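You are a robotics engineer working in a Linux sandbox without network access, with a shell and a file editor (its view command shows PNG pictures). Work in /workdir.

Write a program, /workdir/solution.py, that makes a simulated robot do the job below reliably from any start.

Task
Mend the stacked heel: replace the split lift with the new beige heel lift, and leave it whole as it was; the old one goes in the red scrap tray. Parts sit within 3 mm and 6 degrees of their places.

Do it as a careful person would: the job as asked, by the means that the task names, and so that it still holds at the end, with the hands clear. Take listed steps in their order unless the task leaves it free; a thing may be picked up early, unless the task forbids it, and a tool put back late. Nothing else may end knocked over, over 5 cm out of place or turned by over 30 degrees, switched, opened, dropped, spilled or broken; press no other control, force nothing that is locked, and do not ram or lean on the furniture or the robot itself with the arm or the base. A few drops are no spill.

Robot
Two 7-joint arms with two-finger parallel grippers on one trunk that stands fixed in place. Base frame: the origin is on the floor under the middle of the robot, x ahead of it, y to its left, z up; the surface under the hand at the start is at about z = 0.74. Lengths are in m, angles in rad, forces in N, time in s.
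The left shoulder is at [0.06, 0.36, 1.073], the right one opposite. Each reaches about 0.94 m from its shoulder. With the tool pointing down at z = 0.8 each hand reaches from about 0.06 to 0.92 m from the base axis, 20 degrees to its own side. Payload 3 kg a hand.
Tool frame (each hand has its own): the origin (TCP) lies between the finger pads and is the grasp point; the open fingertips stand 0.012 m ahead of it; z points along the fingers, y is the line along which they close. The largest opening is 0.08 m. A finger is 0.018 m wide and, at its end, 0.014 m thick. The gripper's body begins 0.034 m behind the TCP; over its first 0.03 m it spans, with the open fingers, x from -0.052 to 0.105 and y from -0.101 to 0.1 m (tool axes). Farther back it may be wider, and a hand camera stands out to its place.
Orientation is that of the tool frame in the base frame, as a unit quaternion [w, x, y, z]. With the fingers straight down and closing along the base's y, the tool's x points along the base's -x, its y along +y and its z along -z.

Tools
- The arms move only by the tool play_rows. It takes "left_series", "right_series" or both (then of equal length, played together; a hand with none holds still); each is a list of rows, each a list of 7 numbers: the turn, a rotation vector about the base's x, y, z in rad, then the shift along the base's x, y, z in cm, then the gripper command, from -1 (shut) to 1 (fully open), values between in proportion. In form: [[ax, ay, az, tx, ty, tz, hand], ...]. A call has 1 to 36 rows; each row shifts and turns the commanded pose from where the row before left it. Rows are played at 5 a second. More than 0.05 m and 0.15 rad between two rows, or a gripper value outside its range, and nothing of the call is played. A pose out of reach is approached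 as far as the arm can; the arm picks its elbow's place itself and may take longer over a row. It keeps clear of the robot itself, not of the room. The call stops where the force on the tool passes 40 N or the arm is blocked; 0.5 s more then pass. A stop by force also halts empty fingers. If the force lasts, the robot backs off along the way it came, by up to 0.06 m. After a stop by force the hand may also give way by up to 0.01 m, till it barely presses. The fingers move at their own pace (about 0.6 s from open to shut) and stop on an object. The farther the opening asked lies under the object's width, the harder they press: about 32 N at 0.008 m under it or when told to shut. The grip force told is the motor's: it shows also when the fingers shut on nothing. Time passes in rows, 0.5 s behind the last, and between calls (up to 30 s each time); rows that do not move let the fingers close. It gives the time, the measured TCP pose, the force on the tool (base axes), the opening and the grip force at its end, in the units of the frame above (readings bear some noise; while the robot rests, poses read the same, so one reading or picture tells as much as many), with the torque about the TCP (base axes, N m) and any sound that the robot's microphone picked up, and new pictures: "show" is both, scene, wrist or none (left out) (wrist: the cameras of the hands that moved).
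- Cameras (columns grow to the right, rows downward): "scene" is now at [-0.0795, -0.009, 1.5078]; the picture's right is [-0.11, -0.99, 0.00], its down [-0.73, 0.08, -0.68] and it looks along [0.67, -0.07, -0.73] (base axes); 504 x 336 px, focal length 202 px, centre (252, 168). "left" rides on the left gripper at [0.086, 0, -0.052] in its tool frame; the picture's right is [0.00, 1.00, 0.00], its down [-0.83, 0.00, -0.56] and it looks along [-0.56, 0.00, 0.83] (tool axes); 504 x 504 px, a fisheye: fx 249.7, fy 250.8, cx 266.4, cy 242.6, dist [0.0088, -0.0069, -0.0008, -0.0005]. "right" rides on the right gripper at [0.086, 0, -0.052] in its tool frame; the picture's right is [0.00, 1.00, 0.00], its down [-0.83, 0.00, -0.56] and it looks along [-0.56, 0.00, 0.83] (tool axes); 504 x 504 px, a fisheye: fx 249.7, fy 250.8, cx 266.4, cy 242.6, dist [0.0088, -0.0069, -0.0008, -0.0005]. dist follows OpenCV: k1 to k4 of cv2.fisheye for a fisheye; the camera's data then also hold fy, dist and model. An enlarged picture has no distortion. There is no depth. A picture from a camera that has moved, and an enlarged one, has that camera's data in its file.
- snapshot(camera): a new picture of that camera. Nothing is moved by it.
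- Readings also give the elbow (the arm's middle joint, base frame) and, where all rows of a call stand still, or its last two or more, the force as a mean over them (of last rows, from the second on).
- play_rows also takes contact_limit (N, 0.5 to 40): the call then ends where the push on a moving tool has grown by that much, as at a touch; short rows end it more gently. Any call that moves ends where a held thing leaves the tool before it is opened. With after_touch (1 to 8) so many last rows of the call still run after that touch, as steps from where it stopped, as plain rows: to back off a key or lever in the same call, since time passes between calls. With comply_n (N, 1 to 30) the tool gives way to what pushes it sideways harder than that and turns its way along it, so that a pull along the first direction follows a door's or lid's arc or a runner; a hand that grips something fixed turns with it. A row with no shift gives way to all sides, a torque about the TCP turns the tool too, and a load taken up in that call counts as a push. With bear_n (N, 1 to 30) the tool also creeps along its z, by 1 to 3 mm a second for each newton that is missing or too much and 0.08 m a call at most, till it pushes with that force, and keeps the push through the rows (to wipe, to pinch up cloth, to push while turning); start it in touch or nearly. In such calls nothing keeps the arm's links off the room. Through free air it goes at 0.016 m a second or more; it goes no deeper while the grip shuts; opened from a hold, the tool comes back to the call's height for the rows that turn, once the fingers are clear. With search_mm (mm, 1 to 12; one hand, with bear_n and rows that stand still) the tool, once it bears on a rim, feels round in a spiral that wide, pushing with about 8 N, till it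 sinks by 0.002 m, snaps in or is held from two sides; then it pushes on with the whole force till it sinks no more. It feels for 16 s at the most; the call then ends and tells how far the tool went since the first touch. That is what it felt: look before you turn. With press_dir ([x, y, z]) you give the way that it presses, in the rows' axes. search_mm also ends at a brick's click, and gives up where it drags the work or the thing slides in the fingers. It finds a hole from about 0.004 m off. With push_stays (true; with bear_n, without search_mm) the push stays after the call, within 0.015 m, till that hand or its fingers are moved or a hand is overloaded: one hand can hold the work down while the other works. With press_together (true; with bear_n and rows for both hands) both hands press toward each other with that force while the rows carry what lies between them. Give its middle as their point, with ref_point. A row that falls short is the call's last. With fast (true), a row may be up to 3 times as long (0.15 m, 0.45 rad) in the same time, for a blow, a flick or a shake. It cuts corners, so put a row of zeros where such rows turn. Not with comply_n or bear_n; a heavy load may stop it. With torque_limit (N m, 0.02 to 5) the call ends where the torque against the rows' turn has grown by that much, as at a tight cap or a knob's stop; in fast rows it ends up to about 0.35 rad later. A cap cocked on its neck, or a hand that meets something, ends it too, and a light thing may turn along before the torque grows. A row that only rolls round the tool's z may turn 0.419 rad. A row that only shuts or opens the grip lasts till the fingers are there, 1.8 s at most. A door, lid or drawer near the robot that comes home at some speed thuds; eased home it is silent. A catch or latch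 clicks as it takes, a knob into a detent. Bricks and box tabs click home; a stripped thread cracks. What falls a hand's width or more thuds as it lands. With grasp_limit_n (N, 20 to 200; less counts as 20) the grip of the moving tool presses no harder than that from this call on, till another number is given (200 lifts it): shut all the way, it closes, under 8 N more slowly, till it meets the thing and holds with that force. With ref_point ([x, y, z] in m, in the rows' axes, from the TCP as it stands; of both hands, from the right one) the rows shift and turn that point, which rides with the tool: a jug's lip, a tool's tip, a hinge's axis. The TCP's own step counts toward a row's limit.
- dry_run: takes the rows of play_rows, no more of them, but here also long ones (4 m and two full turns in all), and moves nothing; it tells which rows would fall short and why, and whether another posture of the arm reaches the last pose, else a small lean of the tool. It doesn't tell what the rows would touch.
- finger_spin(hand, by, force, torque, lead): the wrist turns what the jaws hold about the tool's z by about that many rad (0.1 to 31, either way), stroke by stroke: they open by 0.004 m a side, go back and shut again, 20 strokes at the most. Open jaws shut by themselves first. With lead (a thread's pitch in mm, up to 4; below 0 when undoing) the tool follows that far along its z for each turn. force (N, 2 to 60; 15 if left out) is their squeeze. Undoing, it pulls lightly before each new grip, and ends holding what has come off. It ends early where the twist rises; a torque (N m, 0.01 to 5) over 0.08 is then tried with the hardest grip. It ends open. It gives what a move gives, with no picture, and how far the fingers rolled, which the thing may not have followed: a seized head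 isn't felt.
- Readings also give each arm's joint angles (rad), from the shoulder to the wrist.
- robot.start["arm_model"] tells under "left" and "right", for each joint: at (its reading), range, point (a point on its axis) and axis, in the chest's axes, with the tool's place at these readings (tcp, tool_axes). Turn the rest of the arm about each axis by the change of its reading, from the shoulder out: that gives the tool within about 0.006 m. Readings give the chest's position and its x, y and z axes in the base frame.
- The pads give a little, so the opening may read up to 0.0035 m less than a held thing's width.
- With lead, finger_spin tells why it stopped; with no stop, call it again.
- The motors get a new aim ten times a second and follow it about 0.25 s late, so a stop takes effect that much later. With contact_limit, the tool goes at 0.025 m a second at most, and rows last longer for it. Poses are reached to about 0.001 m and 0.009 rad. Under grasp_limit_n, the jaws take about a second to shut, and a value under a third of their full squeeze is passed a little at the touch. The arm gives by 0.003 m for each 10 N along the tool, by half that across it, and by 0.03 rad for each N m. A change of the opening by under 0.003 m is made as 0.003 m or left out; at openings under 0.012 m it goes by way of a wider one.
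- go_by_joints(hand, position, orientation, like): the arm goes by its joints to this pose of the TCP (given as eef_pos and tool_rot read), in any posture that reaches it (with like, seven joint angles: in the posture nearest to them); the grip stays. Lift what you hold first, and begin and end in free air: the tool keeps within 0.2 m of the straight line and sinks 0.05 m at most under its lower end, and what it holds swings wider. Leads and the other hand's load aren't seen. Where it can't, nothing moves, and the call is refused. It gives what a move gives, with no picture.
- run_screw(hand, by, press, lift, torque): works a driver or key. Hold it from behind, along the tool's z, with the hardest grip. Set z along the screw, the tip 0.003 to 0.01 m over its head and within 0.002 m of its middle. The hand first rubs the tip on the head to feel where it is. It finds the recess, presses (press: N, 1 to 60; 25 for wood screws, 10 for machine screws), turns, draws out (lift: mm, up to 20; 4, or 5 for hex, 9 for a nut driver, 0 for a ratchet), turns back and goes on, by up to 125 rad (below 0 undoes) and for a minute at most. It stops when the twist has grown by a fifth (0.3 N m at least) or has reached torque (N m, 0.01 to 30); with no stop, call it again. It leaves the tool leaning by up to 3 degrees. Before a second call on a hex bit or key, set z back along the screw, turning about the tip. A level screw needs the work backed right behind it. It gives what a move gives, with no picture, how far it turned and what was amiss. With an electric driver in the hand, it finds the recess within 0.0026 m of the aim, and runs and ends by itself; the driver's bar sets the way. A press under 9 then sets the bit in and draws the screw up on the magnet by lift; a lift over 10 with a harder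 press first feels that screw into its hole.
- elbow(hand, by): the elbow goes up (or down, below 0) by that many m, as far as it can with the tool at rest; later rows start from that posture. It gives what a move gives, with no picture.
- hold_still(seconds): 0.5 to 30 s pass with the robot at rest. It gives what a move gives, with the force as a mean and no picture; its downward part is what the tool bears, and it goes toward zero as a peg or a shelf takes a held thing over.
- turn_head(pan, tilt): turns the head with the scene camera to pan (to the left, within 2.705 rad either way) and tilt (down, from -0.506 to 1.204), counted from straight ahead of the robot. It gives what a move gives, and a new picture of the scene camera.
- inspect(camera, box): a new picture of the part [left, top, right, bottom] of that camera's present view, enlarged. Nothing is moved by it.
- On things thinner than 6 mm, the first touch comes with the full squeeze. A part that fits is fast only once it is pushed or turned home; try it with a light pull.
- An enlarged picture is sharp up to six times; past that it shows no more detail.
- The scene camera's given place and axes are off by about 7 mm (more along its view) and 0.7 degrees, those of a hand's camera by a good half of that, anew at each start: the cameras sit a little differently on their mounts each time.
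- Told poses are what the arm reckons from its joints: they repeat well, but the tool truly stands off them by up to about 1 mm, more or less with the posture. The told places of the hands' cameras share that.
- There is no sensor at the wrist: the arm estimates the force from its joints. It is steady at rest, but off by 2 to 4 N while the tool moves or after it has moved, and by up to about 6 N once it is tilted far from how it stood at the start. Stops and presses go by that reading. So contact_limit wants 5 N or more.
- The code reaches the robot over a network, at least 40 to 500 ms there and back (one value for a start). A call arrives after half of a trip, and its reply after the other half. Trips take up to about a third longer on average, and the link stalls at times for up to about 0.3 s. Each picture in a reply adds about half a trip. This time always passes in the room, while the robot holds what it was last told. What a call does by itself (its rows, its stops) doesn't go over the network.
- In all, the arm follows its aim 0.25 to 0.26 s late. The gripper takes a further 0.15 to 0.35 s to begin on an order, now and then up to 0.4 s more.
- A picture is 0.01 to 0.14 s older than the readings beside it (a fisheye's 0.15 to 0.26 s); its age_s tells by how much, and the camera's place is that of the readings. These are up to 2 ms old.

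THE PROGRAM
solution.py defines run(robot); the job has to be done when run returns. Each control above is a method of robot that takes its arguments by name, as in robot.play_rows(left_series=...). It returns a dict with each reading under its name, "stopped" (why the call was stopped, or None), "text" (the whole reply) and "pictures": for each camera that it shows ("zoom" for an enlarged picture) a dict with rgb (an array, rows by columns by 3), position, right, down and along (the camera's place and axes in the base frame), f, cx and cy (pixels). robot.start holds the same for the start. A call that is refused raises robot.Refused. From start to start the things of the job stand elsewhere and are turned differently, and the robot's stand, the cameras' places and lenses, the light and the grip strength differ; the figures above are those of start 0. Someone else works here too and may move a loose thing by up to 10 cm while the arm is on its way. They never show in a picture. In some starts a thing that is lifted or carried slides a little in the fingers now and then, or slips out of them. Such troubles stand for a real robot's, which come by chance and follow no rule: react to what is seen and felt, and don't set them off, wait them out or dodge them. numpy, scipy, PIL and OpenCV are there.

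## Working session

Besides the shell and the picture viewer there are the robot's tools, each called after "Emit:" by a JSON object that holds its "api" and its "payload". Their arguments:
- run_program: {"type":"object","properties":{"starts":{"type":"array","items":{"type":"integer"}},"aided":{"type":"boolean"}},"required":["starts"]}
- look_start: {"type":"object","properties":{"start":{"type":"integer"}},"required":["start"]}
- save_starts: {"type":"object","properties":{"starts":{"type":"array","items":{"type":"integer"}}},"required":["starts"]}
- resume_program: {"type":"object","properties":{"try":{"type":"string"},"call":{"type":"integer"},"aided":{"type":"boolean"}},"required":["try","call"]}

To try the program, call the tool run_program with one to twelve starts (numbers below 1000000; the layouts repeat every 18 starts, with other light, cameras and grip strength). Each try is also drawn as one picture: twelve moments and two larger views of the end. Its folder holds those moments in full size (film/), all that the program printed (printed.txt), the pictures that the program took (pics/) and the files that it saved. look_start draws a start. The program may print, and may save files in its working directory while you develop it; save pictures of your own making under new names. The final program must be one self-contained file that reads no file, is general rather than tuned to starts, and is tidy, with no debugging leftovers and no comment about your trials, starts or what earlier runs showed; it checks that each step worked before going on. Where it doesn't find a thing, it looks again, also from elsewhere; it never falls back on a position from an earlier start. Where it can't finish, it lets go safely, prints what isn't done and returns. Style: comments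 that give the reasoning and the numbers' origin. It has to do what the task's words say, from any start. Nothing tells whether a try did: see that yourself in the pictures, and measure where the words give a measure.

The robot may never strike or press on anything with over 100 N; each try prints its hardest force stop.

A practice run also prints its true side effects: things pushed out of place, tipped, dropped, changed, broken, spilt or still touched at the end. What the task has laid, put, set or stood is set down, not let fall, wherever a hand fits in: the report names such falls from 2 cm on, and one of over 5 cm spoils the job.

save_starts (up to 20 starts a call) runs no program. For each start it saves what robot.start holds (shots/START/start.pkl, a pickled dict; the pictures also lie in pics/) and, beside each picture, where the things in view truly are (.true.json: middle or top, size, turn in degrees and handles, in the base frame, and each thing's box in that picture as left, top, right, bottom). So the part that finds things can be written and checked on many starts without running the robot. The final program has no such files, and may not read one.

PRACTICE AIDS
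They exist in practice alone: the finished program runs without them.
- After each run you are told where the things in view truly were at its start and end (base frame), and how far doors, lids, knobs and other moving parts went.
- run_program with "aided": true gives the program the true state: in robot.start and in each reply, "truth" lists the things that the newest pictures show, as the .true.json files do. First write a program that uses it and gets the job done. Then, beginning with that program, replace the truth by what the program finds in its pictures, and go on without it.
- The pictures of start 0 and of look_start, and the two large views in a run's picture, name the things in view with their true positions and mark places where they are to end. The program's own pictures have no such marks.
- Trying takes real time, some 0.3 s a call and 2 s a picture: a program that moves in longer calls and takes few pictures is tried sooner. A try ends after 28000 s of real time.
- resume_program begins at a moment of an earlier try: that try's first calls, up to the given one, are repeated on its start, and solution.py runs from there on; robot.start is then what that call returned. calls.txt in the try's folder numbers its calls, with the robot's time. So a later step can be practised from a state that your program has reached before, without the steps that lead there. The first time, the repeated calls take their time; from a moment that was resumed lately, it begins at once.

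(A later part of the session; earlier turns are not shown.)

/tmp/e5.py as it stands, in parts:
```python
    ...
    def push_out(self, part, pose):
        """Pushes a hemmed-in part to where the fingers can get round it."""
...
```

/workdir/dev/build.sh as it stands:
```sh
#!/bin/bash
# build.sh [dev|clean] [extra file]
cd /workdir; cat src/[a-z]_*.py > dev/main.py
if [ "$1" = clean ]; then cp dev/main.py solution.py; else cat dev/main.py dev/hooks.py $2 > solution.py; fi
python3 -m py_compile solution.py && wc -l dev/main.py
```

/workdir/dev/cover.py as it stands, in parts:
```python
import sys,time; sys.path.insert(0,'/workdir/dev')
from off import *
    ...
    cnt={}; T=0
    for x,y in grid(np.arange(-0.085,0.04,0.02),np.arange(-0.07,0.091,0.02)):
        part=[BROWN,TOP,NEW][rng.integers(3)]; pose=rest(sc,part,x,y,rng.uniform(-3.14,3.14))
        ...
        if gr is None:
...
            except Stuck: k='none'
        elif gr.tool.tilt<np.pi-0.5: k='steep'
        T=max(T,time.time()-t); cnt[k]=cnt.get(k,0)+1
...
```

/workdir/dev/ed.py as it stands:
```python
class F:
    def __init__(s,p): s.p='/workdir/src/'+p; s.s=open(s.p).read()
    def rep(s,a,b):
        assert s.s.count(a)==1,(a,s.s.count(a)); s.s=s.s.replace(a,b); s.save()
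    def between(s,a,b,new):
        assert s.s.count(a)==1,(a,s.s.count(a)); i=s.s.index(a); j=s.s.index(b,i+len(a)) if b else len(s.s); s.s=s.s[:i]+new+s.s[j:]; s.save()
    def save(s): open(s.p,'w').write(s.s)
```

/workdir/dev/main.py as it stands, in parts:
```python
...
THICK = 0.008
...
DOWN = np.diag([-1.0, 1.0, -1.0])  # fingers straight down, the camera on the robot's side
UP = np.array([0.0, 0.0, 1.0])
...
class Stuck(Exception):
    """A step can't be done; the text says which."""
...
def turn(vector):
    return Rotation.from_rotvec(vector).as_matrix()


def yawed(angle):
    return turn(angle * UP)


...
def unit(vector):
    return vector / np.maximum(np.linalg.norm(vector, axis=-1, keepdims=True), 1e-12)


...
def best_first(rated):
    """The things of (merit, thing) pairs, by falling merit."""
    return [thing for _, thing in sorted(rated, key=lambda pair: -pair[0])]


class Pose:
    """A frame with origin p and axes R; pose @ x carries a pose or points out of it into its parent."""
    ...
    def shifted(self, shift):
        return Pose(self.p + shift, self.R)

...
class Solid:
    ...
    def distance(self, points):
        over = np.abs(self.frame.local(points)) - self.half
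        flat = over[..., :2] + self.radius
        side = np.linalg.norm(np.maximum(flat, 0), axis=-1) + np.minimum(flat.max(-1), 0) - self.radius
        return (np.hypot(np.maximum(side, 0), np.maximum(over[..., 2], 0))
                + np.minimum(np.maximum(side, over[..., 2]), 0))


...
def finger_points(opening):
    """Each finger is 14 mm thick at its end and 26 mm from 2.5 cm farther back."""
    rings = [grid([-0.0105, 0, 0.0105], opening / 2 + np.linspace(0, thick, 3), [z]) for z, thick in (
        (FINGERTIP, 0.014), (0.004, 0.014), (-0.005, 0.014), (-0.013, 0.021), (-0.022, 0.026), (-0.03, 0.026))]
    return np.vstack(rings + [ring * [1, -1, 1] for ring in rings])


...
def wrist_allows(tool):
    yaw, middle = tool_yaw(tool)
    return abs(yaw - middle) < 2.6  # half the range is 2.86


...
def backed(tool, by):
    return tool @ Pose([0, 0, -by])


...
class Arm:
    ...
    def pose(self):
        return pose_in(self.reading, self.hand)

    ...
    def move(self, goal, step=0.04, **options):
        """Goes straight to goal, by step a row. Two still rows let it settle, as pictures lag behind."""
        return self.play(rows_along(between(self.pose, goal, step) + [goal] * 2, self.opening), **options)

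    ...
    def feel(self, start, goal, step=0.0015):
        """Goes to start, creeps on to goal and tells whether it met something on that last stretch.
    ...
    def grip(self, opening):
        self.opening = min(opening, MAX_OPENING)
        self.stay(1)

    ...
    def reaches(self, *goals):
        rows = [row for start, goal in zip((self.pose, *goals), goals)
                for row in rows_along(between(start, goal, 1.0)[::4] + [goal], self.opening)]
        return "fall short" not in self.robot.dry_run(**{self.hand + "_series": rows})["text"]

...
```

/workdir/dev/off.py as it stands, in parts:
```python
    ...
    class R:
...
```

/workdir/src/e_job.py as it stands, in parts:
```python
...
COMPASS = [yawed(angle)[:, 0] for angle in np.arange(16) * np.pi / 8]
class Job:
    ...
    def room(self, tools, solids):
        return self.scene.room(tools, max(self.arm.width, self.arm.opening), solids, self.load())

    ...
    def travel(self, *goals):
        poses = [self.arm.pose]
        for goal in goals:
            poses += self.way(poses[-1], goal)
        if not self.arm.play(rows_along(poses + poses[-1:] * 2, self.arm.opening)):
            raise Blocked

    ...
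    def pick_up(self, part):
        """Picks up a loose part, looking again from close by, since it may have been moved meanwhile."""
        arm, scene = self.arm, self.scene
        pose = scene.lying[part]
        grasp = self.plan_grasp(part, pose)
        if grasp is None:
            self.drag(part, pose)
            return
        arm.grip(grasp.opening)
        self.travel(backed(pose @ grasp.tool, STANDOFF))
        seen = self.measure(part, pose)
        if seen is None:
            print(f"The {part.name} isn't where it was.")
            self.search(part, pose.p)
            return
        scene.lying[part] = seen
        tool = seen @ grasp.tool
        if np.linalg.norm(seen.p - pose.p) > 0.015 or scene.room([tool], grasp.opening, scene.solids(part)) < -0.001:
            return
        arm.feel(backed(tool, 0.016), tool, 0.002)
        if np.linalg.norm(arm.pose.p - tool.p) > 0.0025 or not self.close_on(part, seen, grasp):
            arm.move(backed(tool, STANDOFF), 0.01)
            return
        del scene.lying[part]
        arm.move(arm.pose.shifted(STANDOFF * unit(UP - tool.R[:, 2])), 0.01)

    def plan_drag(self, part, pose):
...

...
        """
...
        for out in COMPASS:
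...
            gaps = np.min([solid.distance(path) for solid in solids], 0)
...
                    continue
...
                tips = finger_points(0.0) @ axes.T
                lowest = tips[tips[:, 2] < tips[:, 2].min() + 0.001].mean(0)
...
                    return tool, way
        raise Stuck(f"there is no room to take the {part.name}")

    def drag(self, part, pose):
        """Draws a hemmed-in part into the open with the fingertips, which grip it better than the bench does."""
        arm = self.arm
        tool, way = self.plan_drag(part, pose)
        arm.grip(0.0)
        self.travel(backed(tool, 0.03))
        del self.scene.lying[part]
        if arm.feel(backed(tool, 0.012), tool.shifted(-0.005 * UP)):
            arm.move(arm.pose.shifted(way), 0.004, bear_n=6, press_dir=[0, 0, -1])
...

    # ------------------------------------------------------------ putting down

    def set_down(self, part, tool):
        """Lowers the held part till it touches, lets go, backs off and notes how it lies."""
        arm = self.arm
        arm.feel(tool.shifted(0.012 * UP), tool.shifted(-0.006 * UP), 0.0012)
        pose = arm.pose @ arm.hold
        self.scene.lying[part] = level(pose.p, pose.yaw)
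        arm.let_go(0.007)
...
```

Emit:
{"api": "resume_program", "payload": {"try": "028_start16", "call": 88, "aided": true}}

```text
start 16: the program ran to its end; ended at 480 s after 116 calls; force stops 1, the hardest at 40 N; side effects: none; picture: runs/032_start16/film.png
truly, at the start (base frame, m): heel lift middle [0.426, 0.004, 0.744], turned -154.0 degrees; heel lift middle [0.57, 0.02, 0.852], turned 0.0 degrees; heel lift middle [0.57, 0.02, 0.86], turned 0.0 degrees; heel lift middle [0.57, 0.02, 0.868], turned 0.0 degrees; rubber top piece middle [0.57, 0.02, 0.876], turned 0.0 degrees; split lift middle [0.57, 0.02, 0.844], turned 0.0 degrees; red scrap tray top [0.79, -0.13, 0.744], turned 0.0 degrees; heel leaflet middle [0.694, 0.268, 0.873], turned -11.0 degrees
truly, at the end (base frame, m): heel lift middle [0.426, 0.004, 0.744], turned -154.0 degrees; heel lift middle [0.38, -0.107, 0.744], turned 1.0 degrees; heel lift middle [0.395, 0.101, 0.744], turned 0.0 degrees; heel lift middle [0.471, -0.14, 0.744], turned 0.0 degrees; rubber top piece middle [0.577, -0.164, 0.744], turned 0.0 degrees; split lift middle [0.57, 0.02, 0.844], turned 0.0 degrees; red scrap tray top [0.79, -0.13, 0.744], turned 0.0 degrees; scrap tray middle [0.79, -0.13, 0.755], turned 0.0 degrees; ankle strap middle [0.995, -0.155, 0.778], turned 0.0 degrees
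brown lift 0.55 2 6 True dz -0.4 moved [ 0. 20.]
brown lift 0.7 2 6 True dz -0.7 moved [ 1. 18.]
brown lift 0.7 1.8 6 True dz -0.8 moved [ 0. 19.]
brown lift 0.7 2 2 True dz -0.5 moved [-0. 16.]
rubber top piece 0 0 2 True dz 0.6 moved [0. 6.]
rubber top piece 0 0 12 True dz 0.8 moved [-1. 12.]
rubber top piece 0.55 2 6 True dz -0.2 moved [0. 3.]
rubber top piece 0.7 2 6 True dz -0.5 moved [-0.  6.]
rubber top piece 0.7 1.8 6 True dz -0.2 moved [ 1. 13.]
rubber top piece 0.7 2 2 True dz -0.3 moved [-0.  3.]
rubber top piece 0.7 2 12 True dz -0.4 moved [0. 4.]
```

```bash
cd /workdir; grep -B3 -A1 "passed its limit" runs/032_start16/log.txt | sed 's/  */ /g' | cut -c1-200; grep -c "^room" runs/032_start16/log.txt; grep "^room" runs/032_start16/log.txt | tr '\n' ' '; cat > /tmp/e7.py <<'EOF'
import sys; sys.path.insert(0,'/workdir/dev')
from ed import F
j=F('e_job.py')
j.rep("self.push_out(part, pose)","self.drag(part, pose)")
j.between('''    def plan_push(self, part, pose):''','''    # ------------------------------------------------------------ putting down''','''    def plan_drag(self, part, pose):
        """The tool's pose with the shut fingertips on the part, and a way from there into the open.

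        They stand as far in as the hand has room for, because a rubber part follows them only by halves.
        """
        scene, solids, ways = self.scene, self.scene.solids(part), []
        for out in COMPASS:
            path = pose.p + np.linspace(0, 0.06, 12)[:, None] * out
            gaps = np.min([solid.distance(path) for solid in solids], 0)
            # The part must stay on the bench, and should come no nearer to what it touches.
            if np.linalg.norm(scene.bare[:, :2] - path[-1, :2], axis=1).min() < 0.05:
                ways.append((gaps[-1] + 3 * (gaps.min() - gaps[0]), 0.06 * out))
        for way, ahead, lean in product(best_first(ways)[:4], (-0.2, 0.05, 0.32), (0.0, 0.2, 0.35, 0.5, 0.6, 0.7)):
            for toward, yaw in product(COMPASS if lean else COMPASS[:1], np.arange(24) * np.pi / 12):
                if lean and toward @ unit(pose.p - scene.stand.p) < 0.1:
                    continue
                axes = turn(lean * np.cross(UP, toward)) @ yawed(yaw) @ DOWN
                tips = finger_points(0.0) @ axes.T
                lowest = tips[tips[:, 2] < tips[:, 2].min() + 0.001].mean(0)
                tool = Pose(pose @ (ahead * part.width * unit(way @ pose.R * [1, 1, 0])) - lowest, axes)
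                # The fingertips end on the bench's level, or near it.
                end = tool.shifted(way + (scene.bench_z + THICK - pose.p[2]) * UP)
                if (wrist_allows(tool) and scene.room([tool], 0.0, solids) > 0
                        and scene.room([backed(tool, 0.03), tool.shifted(way / 2), end], 0.0, solids) > 0
                        and self.arm.reaches(backed(tool, 0.03), tool, end)):
                    return tool, way
        raise Stuck(f"there is no room to take the {part.name}")

    def drag(self, part, pose):
        """Draws a hemmed-in part into the open with the fingertips, which grip it better than the bench does."""
        arm = self.arm
        tool, way = self.plan_drag(part, pose)
        arm.grip(0.0)
        self.travel(backed(tool, 0.03))
        del self.scene.lying[part]
        if arm.feel(backed(tool, 0.012), tool.shifted(-0.005 * UP)):
            arm.move(arm.pose.shifted(way), 0.004, bear_n=6, press_dir=[0, 0, -1])
        arm.move(backed(arm.pose, 0.02), 0.005)

''')
EOF
python3 /tmp/e7.py; sed -i "s/>push_out/>drag/; s/%d:push/%d:drag/" dev/summ.py; dev/build.sh dev; python3 - <<'EOF'
s=open('/workdir/dev/cover.py').read()
a=s.index("            try: a,b=job.plan_push"); b=s.index("        elif gr.tool.tilt")
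s=s[:a]+"""            try: a,w=job.plan_drag(part,pose); k='push'; d=sc.stand.R.T@unit(w); cv2.line(im,px(x,y),px(x+0.012*d[0],y+0.012*d[1]),(255,0,0),2)
            except Stuck: k='none'
"""+s[b:]
s=s.replace("np.arange(-0.085,0.06,0.02),np.arange(-0.09,0.091,0.02)","np.arange(-0.085,0.04,0.02),np.arange(-0.07,0.091,0.02)")
open('/workdir/dev/cover.py','w').write(s)
EOF
export OMP_NUM_THREADS=1; (timeout 560 python3 dev/cover.py 030_start21 & timeout 560 python3 dev/cover.py 030_start22; wait); python3 dev/mont.py /tmp/v.png 2 /tmp/cov_030_start21.png /tmp/cov_030_start22.png
```

```text
#67 t347.7 r 1 T(0.5670 -0.1829 0.7913 y-135 t32) w0.0000 F [0.5, 0.3, -0.5] J 
#68 t349.6 r 5 T(0.5729 -0.1776 0.7736 y-135 t31) w0.0000 F [1.1, 0.6, -1.9] J 
#69 t352.5 r 15 {'contact_limit': 6} T(0.5773 -0.1738 0.7635 y-135 t32) w0.0000 F [1.8, 1.0, 0.0] J [2.2, -1.3, -2.1, 2.2, -2.0, 0.5, -2.5] STOP stopped in row 11 (right hand): the force on the tool c
#70 t354.0 r 7 {'bear_n': 6, 'press_dir': [0, 0, -1]} T(0.5768 -0.1685 0.7636 y-135 t31) w0.0000 F [2.6, 1.2, 0.9] J STOP stopped in row 4 (right hand): the force on the tool passed its limit at 40 N 
#71 t355.6 r 4 T(0.5767 -0.1683 0.8033 y-135 t31) w0.0000 F [2.3, 0.8, -0.9] J 
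11
room 0.008299999999999974 True room 0.008299999999999974 True room 0.008299999999999974 True room 0.008299999999999974 True room 0.008299999999999974 True room 0.008299999999999974 True room 0.008299999999999974 False room 0.008299999999999974 False room 0.008299999999999974 True room 0.008299999999999974 False room 0.008299999999999974 False 1475 dev/main.py
030_start21 {'grasp': 13, 'push': 10, 'steep': 5, 'none': 4} 16.1s
030_start22 {'grasp': 24, 'steep': 9, 'push': 8, 'none': 5} 19.6s
```

View /tmp/v.png

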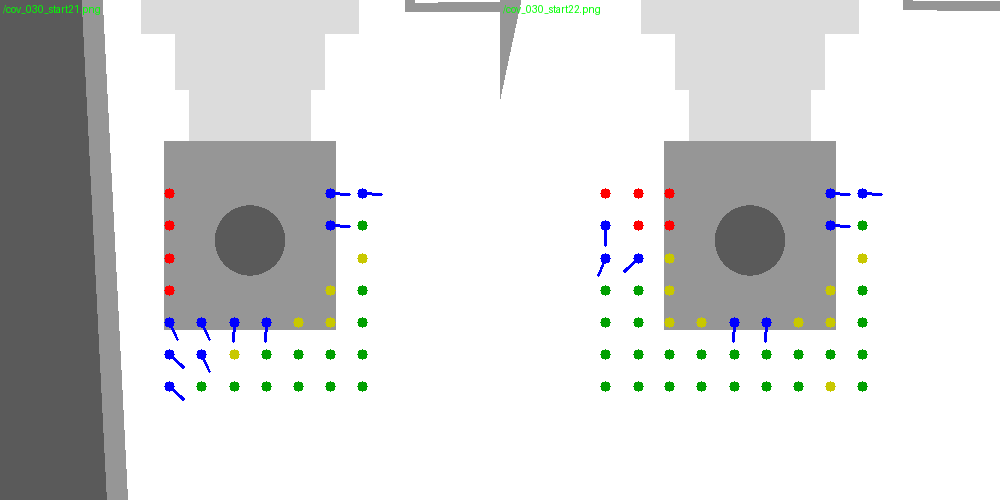

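```bash
cd /workdir; wc -l src/*; cat src/a_head.py src/b_vision.py
```

```text
  131 src/a_head.py
  414 src/b_vision.py
  201 src/c_room.py
  102 src/d_arm.py
  627 src/e_job.py
 1475 total
"""Mend a stacked heel: swap its split lift for the new beige one.

The heel is a stack of D-shaped plates on two pins, closed by a push-fit rubber top piece, and the split
lift is the lowest. The right arm takes the stack off plate by plate and parks the good plates on the
bench, lays the split lift in the scrap tray, threads the new lift and the parked plates on in their old
order and presses the top piece home. The left arm only gets out of the way.

Everything is found with the right hand's camera, whose mounting error is first worked out on the heel.
Lengths are in m, angles in rad, forces in N.
"""
from collections import namedtuple
from contextlib import suppress
from itertools import product

import cv2
import numpy as np
from scipy.optimize import least_squares
from scipy.spatial.transform import Rotation

# A plate is a half disc with straight sides that end at the flat breast. Its frame lies in the middle of
# its upper face, x toward the breast. Sizes are measured between the edges that the camera sees. The tint
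# is (log red/green, log green/blue, log brightness) less the bench's, so the camera's gain and cast cancel.
Part = namedtuple("Part", "name length width tint holes")
SPLIT = Part("split lift", 0.0583, 0.0564, (-0.10, -0.24, -0.20), True)
NEW = Part("new beige lift", 0.0583, 0.0564, (0.05, 0.05, -0.08), True)
BROWN = Part("brown lift", 0.0540, 0.0529, (0.06, -0.15, -0.35), True)
CREAM = Part("cream lift", 0.0502, 0.0492, (-0.12, -0.15, 0.20), True)
RED = Part("red lift", 0.0462, 0.0461, (0.35, -0.22, -0.50), True)
TOP = Part("rubber top piece", 0.0439, 0.0441, (-0.11, -0.25, -1.05), False)
OLD_STACK = (SPLIT, BROWN, CREAM, RED, TOP)  # from the seat upward
NEW_STACK = (NEW, BROWN, CREAM, RED, TOP)
THICK = 0.008
HOLE_X, HOLE_RADIUS = 0.0089, 0.00275

BENCH_Z = 0.74  # as given; a touch on the heel refines it
SEAT_HEIGHT, PIN_HEIGHT, HEEL_HEIGHT = 0.100, 0.137, 0.140  # over the bench, measured on the stand
PLATE_X, PLATE_HALF_WIDTH, PLATE_HEIGHT = (-0.050, 0.068), 0.054, 0.012  # its base, from the heel's axis
TRAY_SIZE = (0.140, 0.110, 0.030)
TRAY_WALL, TRAY_FLOOR = 0.006, 0.004
LEAFLET_WIDTH, LEAFLET_HEIGHT, LEAFLET_DEPTH, LEAFLET_LEAN = 0.42, 0.265, 0.193, 0.47

SHOULDER, MIRROR = np.array([0.06, -0.36]), np.array([1, -1])  # the right one; the left is its mirror image
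DOWN = np.diag([-1.0, 1.0, -1.0])  # fingers straight down, the camera on the robot's side
UP = np.array([0.0, 0.0, 1.0])
FINGERTIP = 0.012  # ahead of the TCP
MAX_OPENING = 0.08


class Slipped(Exception):
    """The held part has left the fingers."""


class Blocked(Exception):
    """A move that should have been free has met something."""


class Stuck(Exception):
    """A step can't be done; the text says which."""


# ---------------------------------------------------------------- frames

def turn(vector):
    return Rotation.from_rotvec(vector).as_matrix()


def yawed(angle):
    return turn(angle * UP)


def turn_vector(matrix):
    return Rotation.from_matrix(matrix).as_rotvec()


def unit(vector):
    return vector / np.maximum(np.linalg.norm(vector, axis=-1, keepdims=True), 1e-12)


def wrapped(angle):
    return (angle + np.pi) % (2 * np.pi) - np.pi


def grid(*axes):
    return np.stack(np.meshgrid(*axes, indexing="ij"), -1).reshape(-1, len(axes))


def best_first(rated):
    """The things of (merit, thing) pairs, by falling merit."""
    return [thing for _, thing in sorted(rated, key=lambda pair: -pair[0])]


class Pose:
    """A frame with origin p and axes R; pose @ x carries a pose or points out of it into its parent."""

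    def __init__(self, p=(0, 0, 0), R=None):
        self.p = np.array(p, float)
        self.R = np.eye(3) if R is None else R

    def __matmul__(self, other):
        if isinstance(other, Pose):
            return Pose(self @ other.p, self.R @ other.R)
        return np.asarray(other) @ self.R.T + self.p

    def local(self, points):
        return (np.asarray(points) - self.p) @ self.R

    def inverse(self):
        return Pose(-self.p @ self.R, self.R.T)

    def shifted(self, shift):
        return Pose(self.p + shift, self.R)

    def changed(self, by):
        """Shifted by by[:3] and turned by by[3:6], in its own axes."""
        return self @ Pose(by[:3], turn(by[3:6]))

    def at_height(self, z):
        return Pose([*self.p[:2], z], self.R)

    @property
    def yaw(self):
        return np.arctan2(self.R[1, 0] - self.R[0, 1], self.R[0, 0] + self.R[1, 1])

    @property
    def tilt(self):
        return np.arccos(np.clip(self.R[2, 2], -1, 1))


def level(place, yaw):
    return Pose(place, yawed(yaw))


# ---------------------------------------------------------------- pictures

def blurred(image, sigma):
    return cv2.GaussianBlur(image, (0, 0), sigma)


def sampled(image, pixels):
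    """The image's values at these (column, row) places; a pixel's middle lies at a half."""
    at = (pixels.reshape(len(pixels), -1, 2) - 0.5).astype(np.float32)
    values = cv2.remap(image, at[..., 0], at[..., 1], cv2.INTER_LINEAR, borderMode=cv2.BORDER_REPLICATE)
    return values.reshape(pixels.shape[:-1] + image.shape[2:])


def tint_of(logs):
    red, green, blue = np.moveaxis(logs, -1, 0)
    return np.stack([red - green, green - blue, (red + green + blue) / 3], -1)


def edge_field(logs, sigma):
    """Edge directions as doubled angles, so that light-on-dark and dark-on-light count alike.

    The length saturates at 1 just over the contrast of the bench's speckle: a faint, true edge then weighs
    almost as much as a strong, foreign one, and the speckle averages out along an outline.
    """
    soft = blurred(logs, 0.5 * sigma)
    gx, gy = (cv2.Sobel(soft, -1, *order) * sigma / 8 for order in ((1, 0), (0, 1)))
    xx, yy, xy = (blurred((a * b).sum(2), sigma) for a, b in ((gx, gx), (gy, gy), (gx, gy)))
    return np.stack([xx - yy, 2 * xy], -1) / (xx + yy + 0.05 ** 2)[..., None]


def doubled(direction):
    x, y = np.moveaxis(unit(direction), -1, 0)
    return np.stack([x * x - y * y, 2 * x * y], -1)


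class Picture:
    """A picture of the hand camera; mount is where that camera truly sits in its told frame."""

    def __init__(self, shot, mount):
        self.shot = shot
        # Logarithms make contrast the same in the hand's shadow as in full light; 10 counts tame the grain.
        self.logs = np.log(shot["rgb"].astype(np.float32) + 10)
        axes = np.stack([shot["right"], shot["down"], shot["along"]], 1)
        self.told = Pose(shot["position"], turn(turn_vector(axes)))
        self.camera = self.told @ mount

    def pixels(self, points, camera=None):
        x, y, z = np.moveaxis((camera or self.camera).local(points), -1, 0)
        shot = self.shot
        if shot.get("model") == "fisheye":
            radius = np.maximum(np.hypot(x, y), 1e-9)
            angle = np.arctan2(radius, z)
            scale = angle * np.polyval([*shot["dist"][::-1], 1], angle ** 2) / radius
        else:
            scale = 1 / np.maximum(z, 1e-6)
        return np.stack([shot["cx"] + shot["f"] * x * scale,
                         shot["cy"] + shot.get("fy", shot["f"]) * y * scale], -1)

    def shows(self, points):
        """Whether points lie in the frame and in the lens's circle, which ends 1.15 rad off the axis."""
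        pixels = self.pixels(points)
        in_frame = ((pixels > 3) & (pixels < np.array(self.logs.shape[1::-1]) - 3)).all(-1)
        return in_frame & (unit(self.camera.local(points))[..., 2] > np.cos(1.15))

    def shows_past_fingers(self, points):
        """The fingertips begin 15 degrees below the camera's axis; 12 allows for its mounting."""
        local = self.camera.local(points)
        return self.shows(points) & (local[..., 1] < np.tan(np.radians(12)) * local[..., 2])

    def from_above(self, middle, half, step):
        """The level square round middle as seen from straight above (rows along x), and its points."""
        ticks = np.arange(-half, half, step)
        points = (middle + grid(ticks, ticks, [0.0])).reshape(len(ticks), len(ticks), 3)
        return sampled(self.logs, self.pixels(points)), points


# ---------------------------------------------------------------- the plates in a picture

def outline(part, step):
    """Points round a plate's upper face and their outward normals."""
    radius, breast = part.width / 2, part.length / 2
    centre = radius - breast
    angles = np.linspace(0.5 * np.pi, 1.5 * np.pi, int(np.pi * radius / step) + 1)[1:-1]
    rim = [(centre + radius * np.cos(a), radius * np.sin(a), np.cos(a), np.sin(a)) for a in angles]
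    rim += [(x, side * radius, 0, side) for x in np.arange(centre, breast - 0.001, step) for side in (1, -1)]
    rim += [(breast, y, 1, 0) for y in np.linspace(0.002 - radius, radius - 0.002, int(part.width / step))]
    rim = np.array(rim)
    flat = np.zeros((len(rim), 1))
    return np.hstack([rim[:, :2], flat]), np.hstack([rim[:, 2:], flat])


def underside(part):
    return outline(part, 0.004)[0] - THICK * UP


class Edges:
    """Points on the edges of one plate or a stack of plates, in the frame of the uppermost.

    Fitting all of a stack's edges at once keeps one layer from being taken for the next.
    """

    def __init__(self, plates, step):
        points, normals = [], []
        for depth, part in enumerate(plates[::-1]):
            rim, outward = outline(part, step if depth == 0 else 2 * step)
            points += [rim - depth * THICK * UP, rim - (depth + 1) * THICK * UP]
            normals += [outward, outward]
        upper, rims = len(points[0]), sum(map(len, points))
        if plates[-1].holes:
            angles = np.arange(0, 2 * np.pi, step / 0.004)
            spokes = np.stack([np.cos(angles), np.sin(angles), 0 * angles], 1)
            points += [HOLE_RADIUS * spokes + [x, 0, 0] for x in (-HOLE_X, HOLE_X)]
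            normals += [-spokes, -spokes]
        self.points, self.normals = np.vstack(points), np.vstack(normals)
        self.tangents = np.cross(UP, self.normals)
        index = np.arange(len(self.points))
        self.on_hole, self.on_uppermost = index >= rims, index < 2 * upper
        self.on_face = (index < upper) | self.on_hole

    def in_view(self, eye):
        """Which points show from eye, or from each of several: the upper face's, and walls that face it."""
        return self.on_face | ((unit(eye[..., None, :] - self.points) * self.normals).sum(-1) > 0.12)


def likeness(tints, part):
    """From 0 to 1, how well tints (less the bench's) suit a part. Shade darkens, so only too bright counts."""
    off = tints - np.float32(part.tint)
    return np.exp(-0.5 * ((off[..., 0] / 0.13) ** 2 + (off[..., 1] / 0.11) ** 2
                          + (np.maximum(off[..., 2], 0) / 0.25) ** 2))


def spot_plates(picture, part, bench_tint, middle, half, count=4):
    """Level poses, best first, at which something in the square round middle looks like the part."""
    step = 0.0015  # fine enough for the holes, coarse enough to forgive a slanting plate
    logs, points = picture.from_above(middle, half, step)
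    field = edge_field(logs, 1.3)
    brightness = logs.mean(2)
    dots = np.clip((blurred(brightness, 3) - blurred(brightness, 0.8)) / 0.12, 0, 1)
    dots = cv2.dilate(dots, np.ones((3, 3)))
    rim, normals = outline(part, step)
    reach = int(np.hypot(part.length, part.width) / 2 / step) + 2
    scores = []
    yaws = np.radians(np.arange(0, 360, 10))
    for yaw in yaws:
        kernel = np.zeros((2 * reach + 1, 2 * reach + 1, 2), np.float32)
        cells = np.round(rim @ yawed(yaw).T / step).astype(int) + reach
        np.add.at(kernel, (cells[:, 0], cells[:, 1]), doubled((normals @ yawed(yaw).T)[:, 1::-1]) / len(rim))
        score = sum(cv2.filter2D(field[..., k], -1, kernel[..., k]) for k in range(2))
        if part.holes:
            to_hole = np.round(yawed(yaw)[:2, 0] * HOLE_X / step).astype(int)
            score += 0.25 * np.minimum(np.roll(dots, to_hole, (0, 1)), np.roll(dots, -to_hole, (0, 1)))
        scores.append(score)
    face = blurred(likeness(tint_of(blurred(logs, 1.5)) - bench_tint, part), 0.25 * part.width / step)
    best = np.max(scores, 0) * np.sqrt(face) * picture.shows_past_fingers(points)
    peaks = np.argwhere((best == cv2.dilate(best, np.ones((15, 15)))) & (best > 0.12))
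    peaks = sorted(map(tuple, peaks), key=lambda cell: -best[cell])[:count]
    return [level(points[cell], yaws[np.argmax([s[cell] for s in scores])]) for cell in peaks]


def rough_fit(picture, plates, bench_tint, guess, spread):
    """The pose near guess whose edges best follow the picture's, found by breeding random poses.

    spread holds the standard deviations of the guess: three shifts and three turns, in its own axes.
    A picture hardly tells distance, so the third shift runs along the line of sight.
    """
    random = np.random.default_rng(0)
    edges = Edges(plates, 0.004)
    inner = (edges.points - 0.002 * edges.normals)[edges.on_uppermost]
    eye = guess.local(picture.camera.p)
    slide = np.array([[1, 0, 0], [0, 1, 0], eye / eye[2]])
    per_mm = 0.001 * picture.shot["f"] / picture.camera.local(guess.p)[2]
    like = likeness(tint_of(blurred(picture.logs, 0.4 * per_mm)) - bench_tint, plates[-1]).astype(np.float32)

    def merit(changes, field):
        axes, shifts = turn(changes[:, 3:]), changes[:, :3] @ slide

        def pixels(points):
            return picture.pixels(guess @ (points @ axes.transpose(0, 2, 1) + shifts[:, None]))

        at = pixels(edges.points)
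        along = doubled(pixels(edges.points + 1e-3 * edges.tangents) - at)
        seen = edges.in_view(np.einsum("nij,ni->nj", axes, eye - shifts))
        fit = (-(sampled(field, at) * along).sum(-1) * seen).sum(1) / seen.sum(1)
        return fit * (0.3 + sampled(like, pixels(inner)).mean(1)) - 0.003 * ((changes / spread) ** 2).sum(1)

    changes = random.normal(size=(2500, 6)) * spread
    for blur_mm, jitter in ((1.2, 0.25), (0.6, 0.12), (0.3, 0.05)):
        field = edge_field(picture.logs, max(1.0, blur_mm * per_mm))
        for _ in range(3):
            best = changes[np.argsort(-merit(changes, field))[:60]]
            young = np.repeat(best, 10, 0)
            changes = np.vstack([best, young + random.normal(size=young.shape) * spread * jitter])
    return guess.changed([*(best[0, :3] @ slide), *best[0, 3:]])


class Match:
    """Model edges, each paired with the sharpest edge of a picture within about reach_px."""

    def __init__(self, picture, plates, pose, reach_px):
        edges = Edges(plates, 0.0018)
        keep = edges.in_view(pose.local(picture.camera.p))
        self.picture, self.expected = picture, keep.sum()
        points = edges.points[keep]
        at = picture.pixels(pose @ points)
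        along = unit(picture.pixels(pose @ (points + 1e-4 * edges.tangents[keep])) - at)
        across = along[:, ::-1] * [1, -1]
        steps = np.arange(-reach_px - 1.5, reach_px + 1.6, 0.5)
        patch = (at[:, None, None] + steps[:, None, None] * across[:, None, None]
                 + np.arange(-3, 4, 1.5)[:, None] * along[:, None, None])
        # The slope is taken in counts, where blur is even-sided, and scaled by the brightness round it.
        profile = sampled(blurred(np.exp(picture.logs), 1.0), patch).mean(2)
        slope = np.linalg.norm((profile[:, 2:] - profile[:, :-2]) / profile.mean(1, keepdims=True), axis=2)
        before, peak, after = slope[:, :-2], slope[:, 1:-1], slope[:, 2:]
        steps = steps[2:-2]
        merit = np.sqrt(peak) * np.exp(-0.5 * (steps / reach_px) ** 2) * (peak >= before) * (peak > after)
        pick = np.arange(len(at)), merit.argmax(1)
        bend = np.minimum(before[pick] - 2 * peak[pick] + after[pick], -1e-6)
        offset = steps[pick[1]] + 0.25 * (before[pick] - after[pick]) / bend
        found = (merit[pick] > 0) & (peak[pick] > 0.015) & picture.shows(pose @ points)
        self.points, self.across = points[found], across[found]
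        self.outward = (edges.normals * ~edges.on_hole[:, None])[keep][found]
        self.targets = (at + offset[:, None] * across)[found]

    def misses(self, pose, swell, camera=None):
        """How far, in pixels, each edge lies from the model's, when the outline is swell wider."""
        at = self.picture.pixels(pose @ (self.points + swell * self.outward), camera)
        return ((at - self.targets) * self.across).sum(1)

    def share(self, pose, swell, camera=None):
        return np.sum(np.abs(self.misses(pose, swell, camera)) < 1.0) / self.expected


# Neighbouring edge points share their errors, so each counts as if it were off by four pixels.
EDGE_WEIGHT = 0.25
# Blur and shadow move a whole outline in or out by about this much.
SWELL = 0.0002


def soft(misses):
    """Residuals whose squares follow the Cauchy loss, so that foreign edges lose their pull."""
    return EDGE_WEIGHT * np.sign(misses) * np.sqrt(0.5 * np.log1p(misses ** 2 / 0.5))


def fit_plates(picture, plates, bench_tint, guess, spread):
    """The pose that best suits both the picture's edges and the guess, and the share of edges it meets."""
    first = guess.inverse() @ rough_fit(picture, plates, bench_tint, guess, np.array(spread))
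    scale = np.array([*spread, SWELL])
    state = np.array([*first.p, *turn_vector(first.R), 0.0]) / scale
    for reach_px in (5, 3.5, 2.5, 2):
        match = Match(picture, plates, guess.changed(state * scale), reach_px)
        state = least_squares(lambda x: np.r_[x, soft(match.misses(guess.changed(x * scale), x[6] * SWELL))],
                              state, max_nfev=20).x
    pose = guess.changed(state * scale)
    return pose, np.sum(np.abs(match.misses(pose, state[6] * SWELL)) < 1.0) / match.expected


def calibrated(views, top, height_spread):
    """The camera's mount and the top piece's pose that explain all views of the heel, and the worst
    view's mean miss in pixels.

    views pairs each picture with the pose that the stack seems to have in it. When the hand turns, an
    error of the mount turns with it and the heel doesn't, which tells the two apart. Only the heel's
    height has to be known, to height_spread. The mount's spreads are a little over the told errors.
    """
    scale = np.array([0.006] * 3 + [0.007] * 3 + [0.02, 0.02, height_spread, 0.003, 0.003, 0.2, SWELL])
    matches = [Match(picture, OLD_STACK, pose, 2.0) for picture, pose in views]
    sound = [np.abs(match.misses(pose, 0.0)) < 1.5 for match, (_, pose) in zip(matches, views)]

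    def misses(values):
        return [match.misses(top.changed(values[6:]), values[12], match.picture.told.changed(values))[keep]
                for match, keep in zip(matches, sound)]

    values = scale * least_squares(lambda x: np.r_[x, EDGE_WEIGHT * np.concatenate(misses(x * scale))],
                                   np.zeros(len(scale))).x
    found = top.changed(values[6:])
    return Pose().changed(values), level(found.p, found.yaw), max(np.abs(m).mean() for m in misses(values))


def face_tint(picture, part, pose):
    face = pose @ (0.3 * part.width * grid(np.linspace(-1, 1, 9), np.linspace(-1, 1, 9), [0.0]))
    return np.median(tint_of(sampled(picture.logs, picture.pixels(face))), 0)


def shows_tread(picture, pose):
    """Whether the top piece's visible face is its tread, whose ribs lie 5 mm apart.

    They make the log brightness swing by 0.1 or more at that pitch, a smooth face by 0.02 at most.
    """
    x = np.arange(-0.012, 0.018, 0.0004)
    face = pose @ grid(x, np.linspace(-0.01, 0.01, 21), [0.0]).reshape(len(x), -1, 3)
    profile = sampled(picture.logs, picture.pixels(face)).mean((1, 2))
    profile -= np.polyval(np.polyfit(x, profile, 3), x)
    swing = 2 * abs(np.average(profile * np.exp(2j * np.pi * x / 0.005), weights=np.hanning(len(x))))
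    return swing > 0.05


# ---------------------------------------------------------------- the bench and what stands on it

def ramp(values, low, high):
    return np.clip((values - low) / (high - low), 0, 1).astype(np.float32)


def bench_tint_in(picture):
    """The bench is the yellower half of what lies under the hand. Its hue is read in its darker quarter,
    because bright pictures clip red and green."""
    logs, points = picture.from_above(np.array([*picture.camera.p[:2], BENCH_Z]), 0.24, 0.004)
    tints = tint_of(blurred(logs, 1.0))[picture.shows_past_fingers(points)]
    tints = tints[tints[:, 2] > np.percentile(tints[:, 2], 90) - 0.5]
    tints = tints[tints[:, 1] > np.median(tints[:, 1])]
    shade = tints[tints[:, 2] < np.percentile(tints[:, 2], 25)]
    return np.array([*np.median(shade[:, :2], 0), np.median(tints[:, 2])], np.float32)


def tints_in(picture, bench_tint):
    return tint_of(blurred(picture.logs, 0.7)) - bench_tint


def rectangle(x_from, x_to, half_width):
    """Points round a rectangle on the bench, each with its outward normal."""
    shares = np.linspace(0.1, 0.9, 9)
    rim = [(x_from + (x_to - x_from) * s, side * half_width, 0, 0, side, 0) for s in shares for side in (1, -1)]
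    rim += [(x, (2 * s - 1) * half_width, 0, side, 0, 0) for s in shares for x, side in ((x_from, -1), (x_to, 1))]
    return rim


def find_border(picture, tints, parts_them, border, height, start, reach, turn_reach):
    """The level pose near start that suits a thing's border best, and how well, from 0 to 1.

    parts_them(inner, outer) rates the tints just inside and outside each point of the border. A thing
    of some height hides its own foot on the sides that face away, so there its upper edge is taken.
    """
    points, normals = np.hsplit(np.array(border, float), 2)
    pose = start
    for step in (0.01, 0.002):
        turn_step = 0.7 * step / np.abs(points).max()
        ticks = np.arange(-reach, reach + step / 2, step)
        places = pose.p + grid(ticks, ticks, [0.0])
        yaws = pose.yaw + np.arange(-turn_reach, turn_reach + turn_step / 2, turn_step)
        merits = []
        for yaw in yaws:
            rim, outward = places[:, None] + points @ yawed(yaw).T, normals @ yawed(yaw).T
            rim += height * UP * (((picture.camera.p - rim) * outward).sum(-1, keepdims=True) < 0)
            margin = (0.003 + 0.6 * step) * outward
            inner, outer = (np.moveaxis(sampled(tints, picture.pixels(rim + side * margin)), -1, 0)
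                            for side in (-1, 1))
            merits.append((parts_them(inner, outer) * picture.shows(rim)).mean(1))
        merits = np.array(merits)
        best_yaw, best_place = np.unravel_index(merits.argmax(), merits.shape)
        # The margins leave a plateau of equally good poses; its middle is the answer.
        plateau = ((merits >= 0.95 * merits.max()) & (np.abs(yaws - yaws[best_yaw]) < 0.2)[:, None]
                   & (np.linalg.norm(places - places[best_place], axis=1) < 0.025))
        which_yaw, which_place = np.nonzero(plateau)
        pose = level(places[which_place].mean(0), yaws[which_yaw].mean())
        reach, turn_reach = 1.4 * step, 1.4 * turn_step
    return pose, merits.max()


def find_stand(picture, bench_tint):
    """The foot of the heel's axis, x toward the toe, from the stand's base plate; or None."""
    def steel_on_bench(inner, outer):
        grey = ramp(-inner[1] / bench_tint[1], 0.5, 0.65) * ramp(-inner[0], -0.1, 0.0) * ramp(-inner[2], -0.05, 0.1)
        return grey * ramp(outer[1] - inner[1], 0.02, 0.08) * ramp(outer[2], -0.7, -0.45)

    start = level([picture.camera.p[0] + 0.08, picture.camera.p[1] + 0.05, BENCH_Z], 0.0)
    pose, merit = find_border(picture, tints_in(picture, bench_tint), steel_on_bench,
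                              rectangle(*PLATE_X, PLATE_HALF_WIDTH), PLATE_HEIGHT, start, 0.25, 0.63)
    return pose if merit > 0.3 else None  # the shoe may hide over half of the plate's border


def find_leaflet(picture, bench_tint, stand):
    """The middle of the leaflet's foot, y toward its back, or None. It stands left of the shoe."""
    def paper_on_bench(inner, outer):
        paper = ramp(-inner[1] / bench_tint[1], 0.25, 0.45) * ramp(inner[2], -0.65, -0.45)
        return paper * ramp(outer[1] - inner[1], 0.01, 0.06) * ramp(outer[2], -0.6, -0.3)

    half = LEAFLET_WIDTH / 2
    border = [(x, 0, 0, 0, -1, 0) for x in np.linspace(0.01 - half, half - 0.01, 24)]
    border += [(side * half, s * np.sin(LEAFLET_LEAN), s * np.cos(LEAFLET_LEAN), side, 0, 0)
               for s in np.linspace(0.01, 0.08, 8) for side in (1, -1)]
    pose, merit = find_border(picture, tints_in(picture, bench_tint), paper_on_bench, border, 0.0,
                              stand @ Pose([0, 0.22, 0]), 0.2, 0.56)
    return pose if merit > 0.25 else None


def find_tray(picture, bench_tint, near, reach):
    """The middle of the tray's foot, x along its length, or None. It is the largest red thing around."""
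    def red_on_bench(inner, outer):
        return ramp(inner[0], 0.2, 0.35) * ramp(inner[0] - outer[0], 0.15, 0.3)

    tints, step = tints_in(picture, bench_tint), 0.004
    _, points = picture.from_above(near + 0.5 * TRAY_SIZE[2] * UP, reach, step)
    red = (sampled(tints, picture.pixels(points))[..., 0] > 0.25) & picture.shows(points)
    count, labels, stats, _ = cv2.connectedComponentsWithStats(red.astype(np.uint8))
    areas = stats[1:, cv2.CC_STAT_AREA] * step ** 2
    if count < 2 or areas.max() < 0.35 * TRAY_SIZE[0] * TRAY_SIZE[1]:
        return None
    middle = points[labels == 1 + areas.argmax()].mean(0)
    border = rectangle(-TRAY_SIZE[0] / 2, TRAY_SIZE[0] / 2, TRAY_SIZE[1] / 2)
    pose, merit = find_border(picture, tints, red_on_bench, border, TRAY_SIZE[2],
                              level([*middle[:2], near[2]], 0.0), 0.05, 0.5 * np.pi)
    return pose if merit > 0.5 else None


def bare_places(picture, bench_tint, stand):
    """Places round the stand with nothing but bench within 6 cm, so also that far from its edges."""
    step = 0.005
    _, points = picture.from_above(stand.p, 0.4, step)
    redder, yellower, brighter = np.moveaxis(sampled(tints_in(picture, bench_tint), picture.pixels(points)), -1, 0)
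    bench = (redder < 0.2) & (yellower > -0.75 * bench_tint[1]) & (brighter > -0.55)
    bare = cv2.medianBlur((bench & picture.shows_past_fingers(points)).astype(np.uint8), 3)
    room = step * cv2.distanceTransform(np.pad(bare, 1), cv2.DIST_L2, 5)[1:-1, 1:-1]
    return points[::3, ::3][room[::3, ::3] > 0.06]
```

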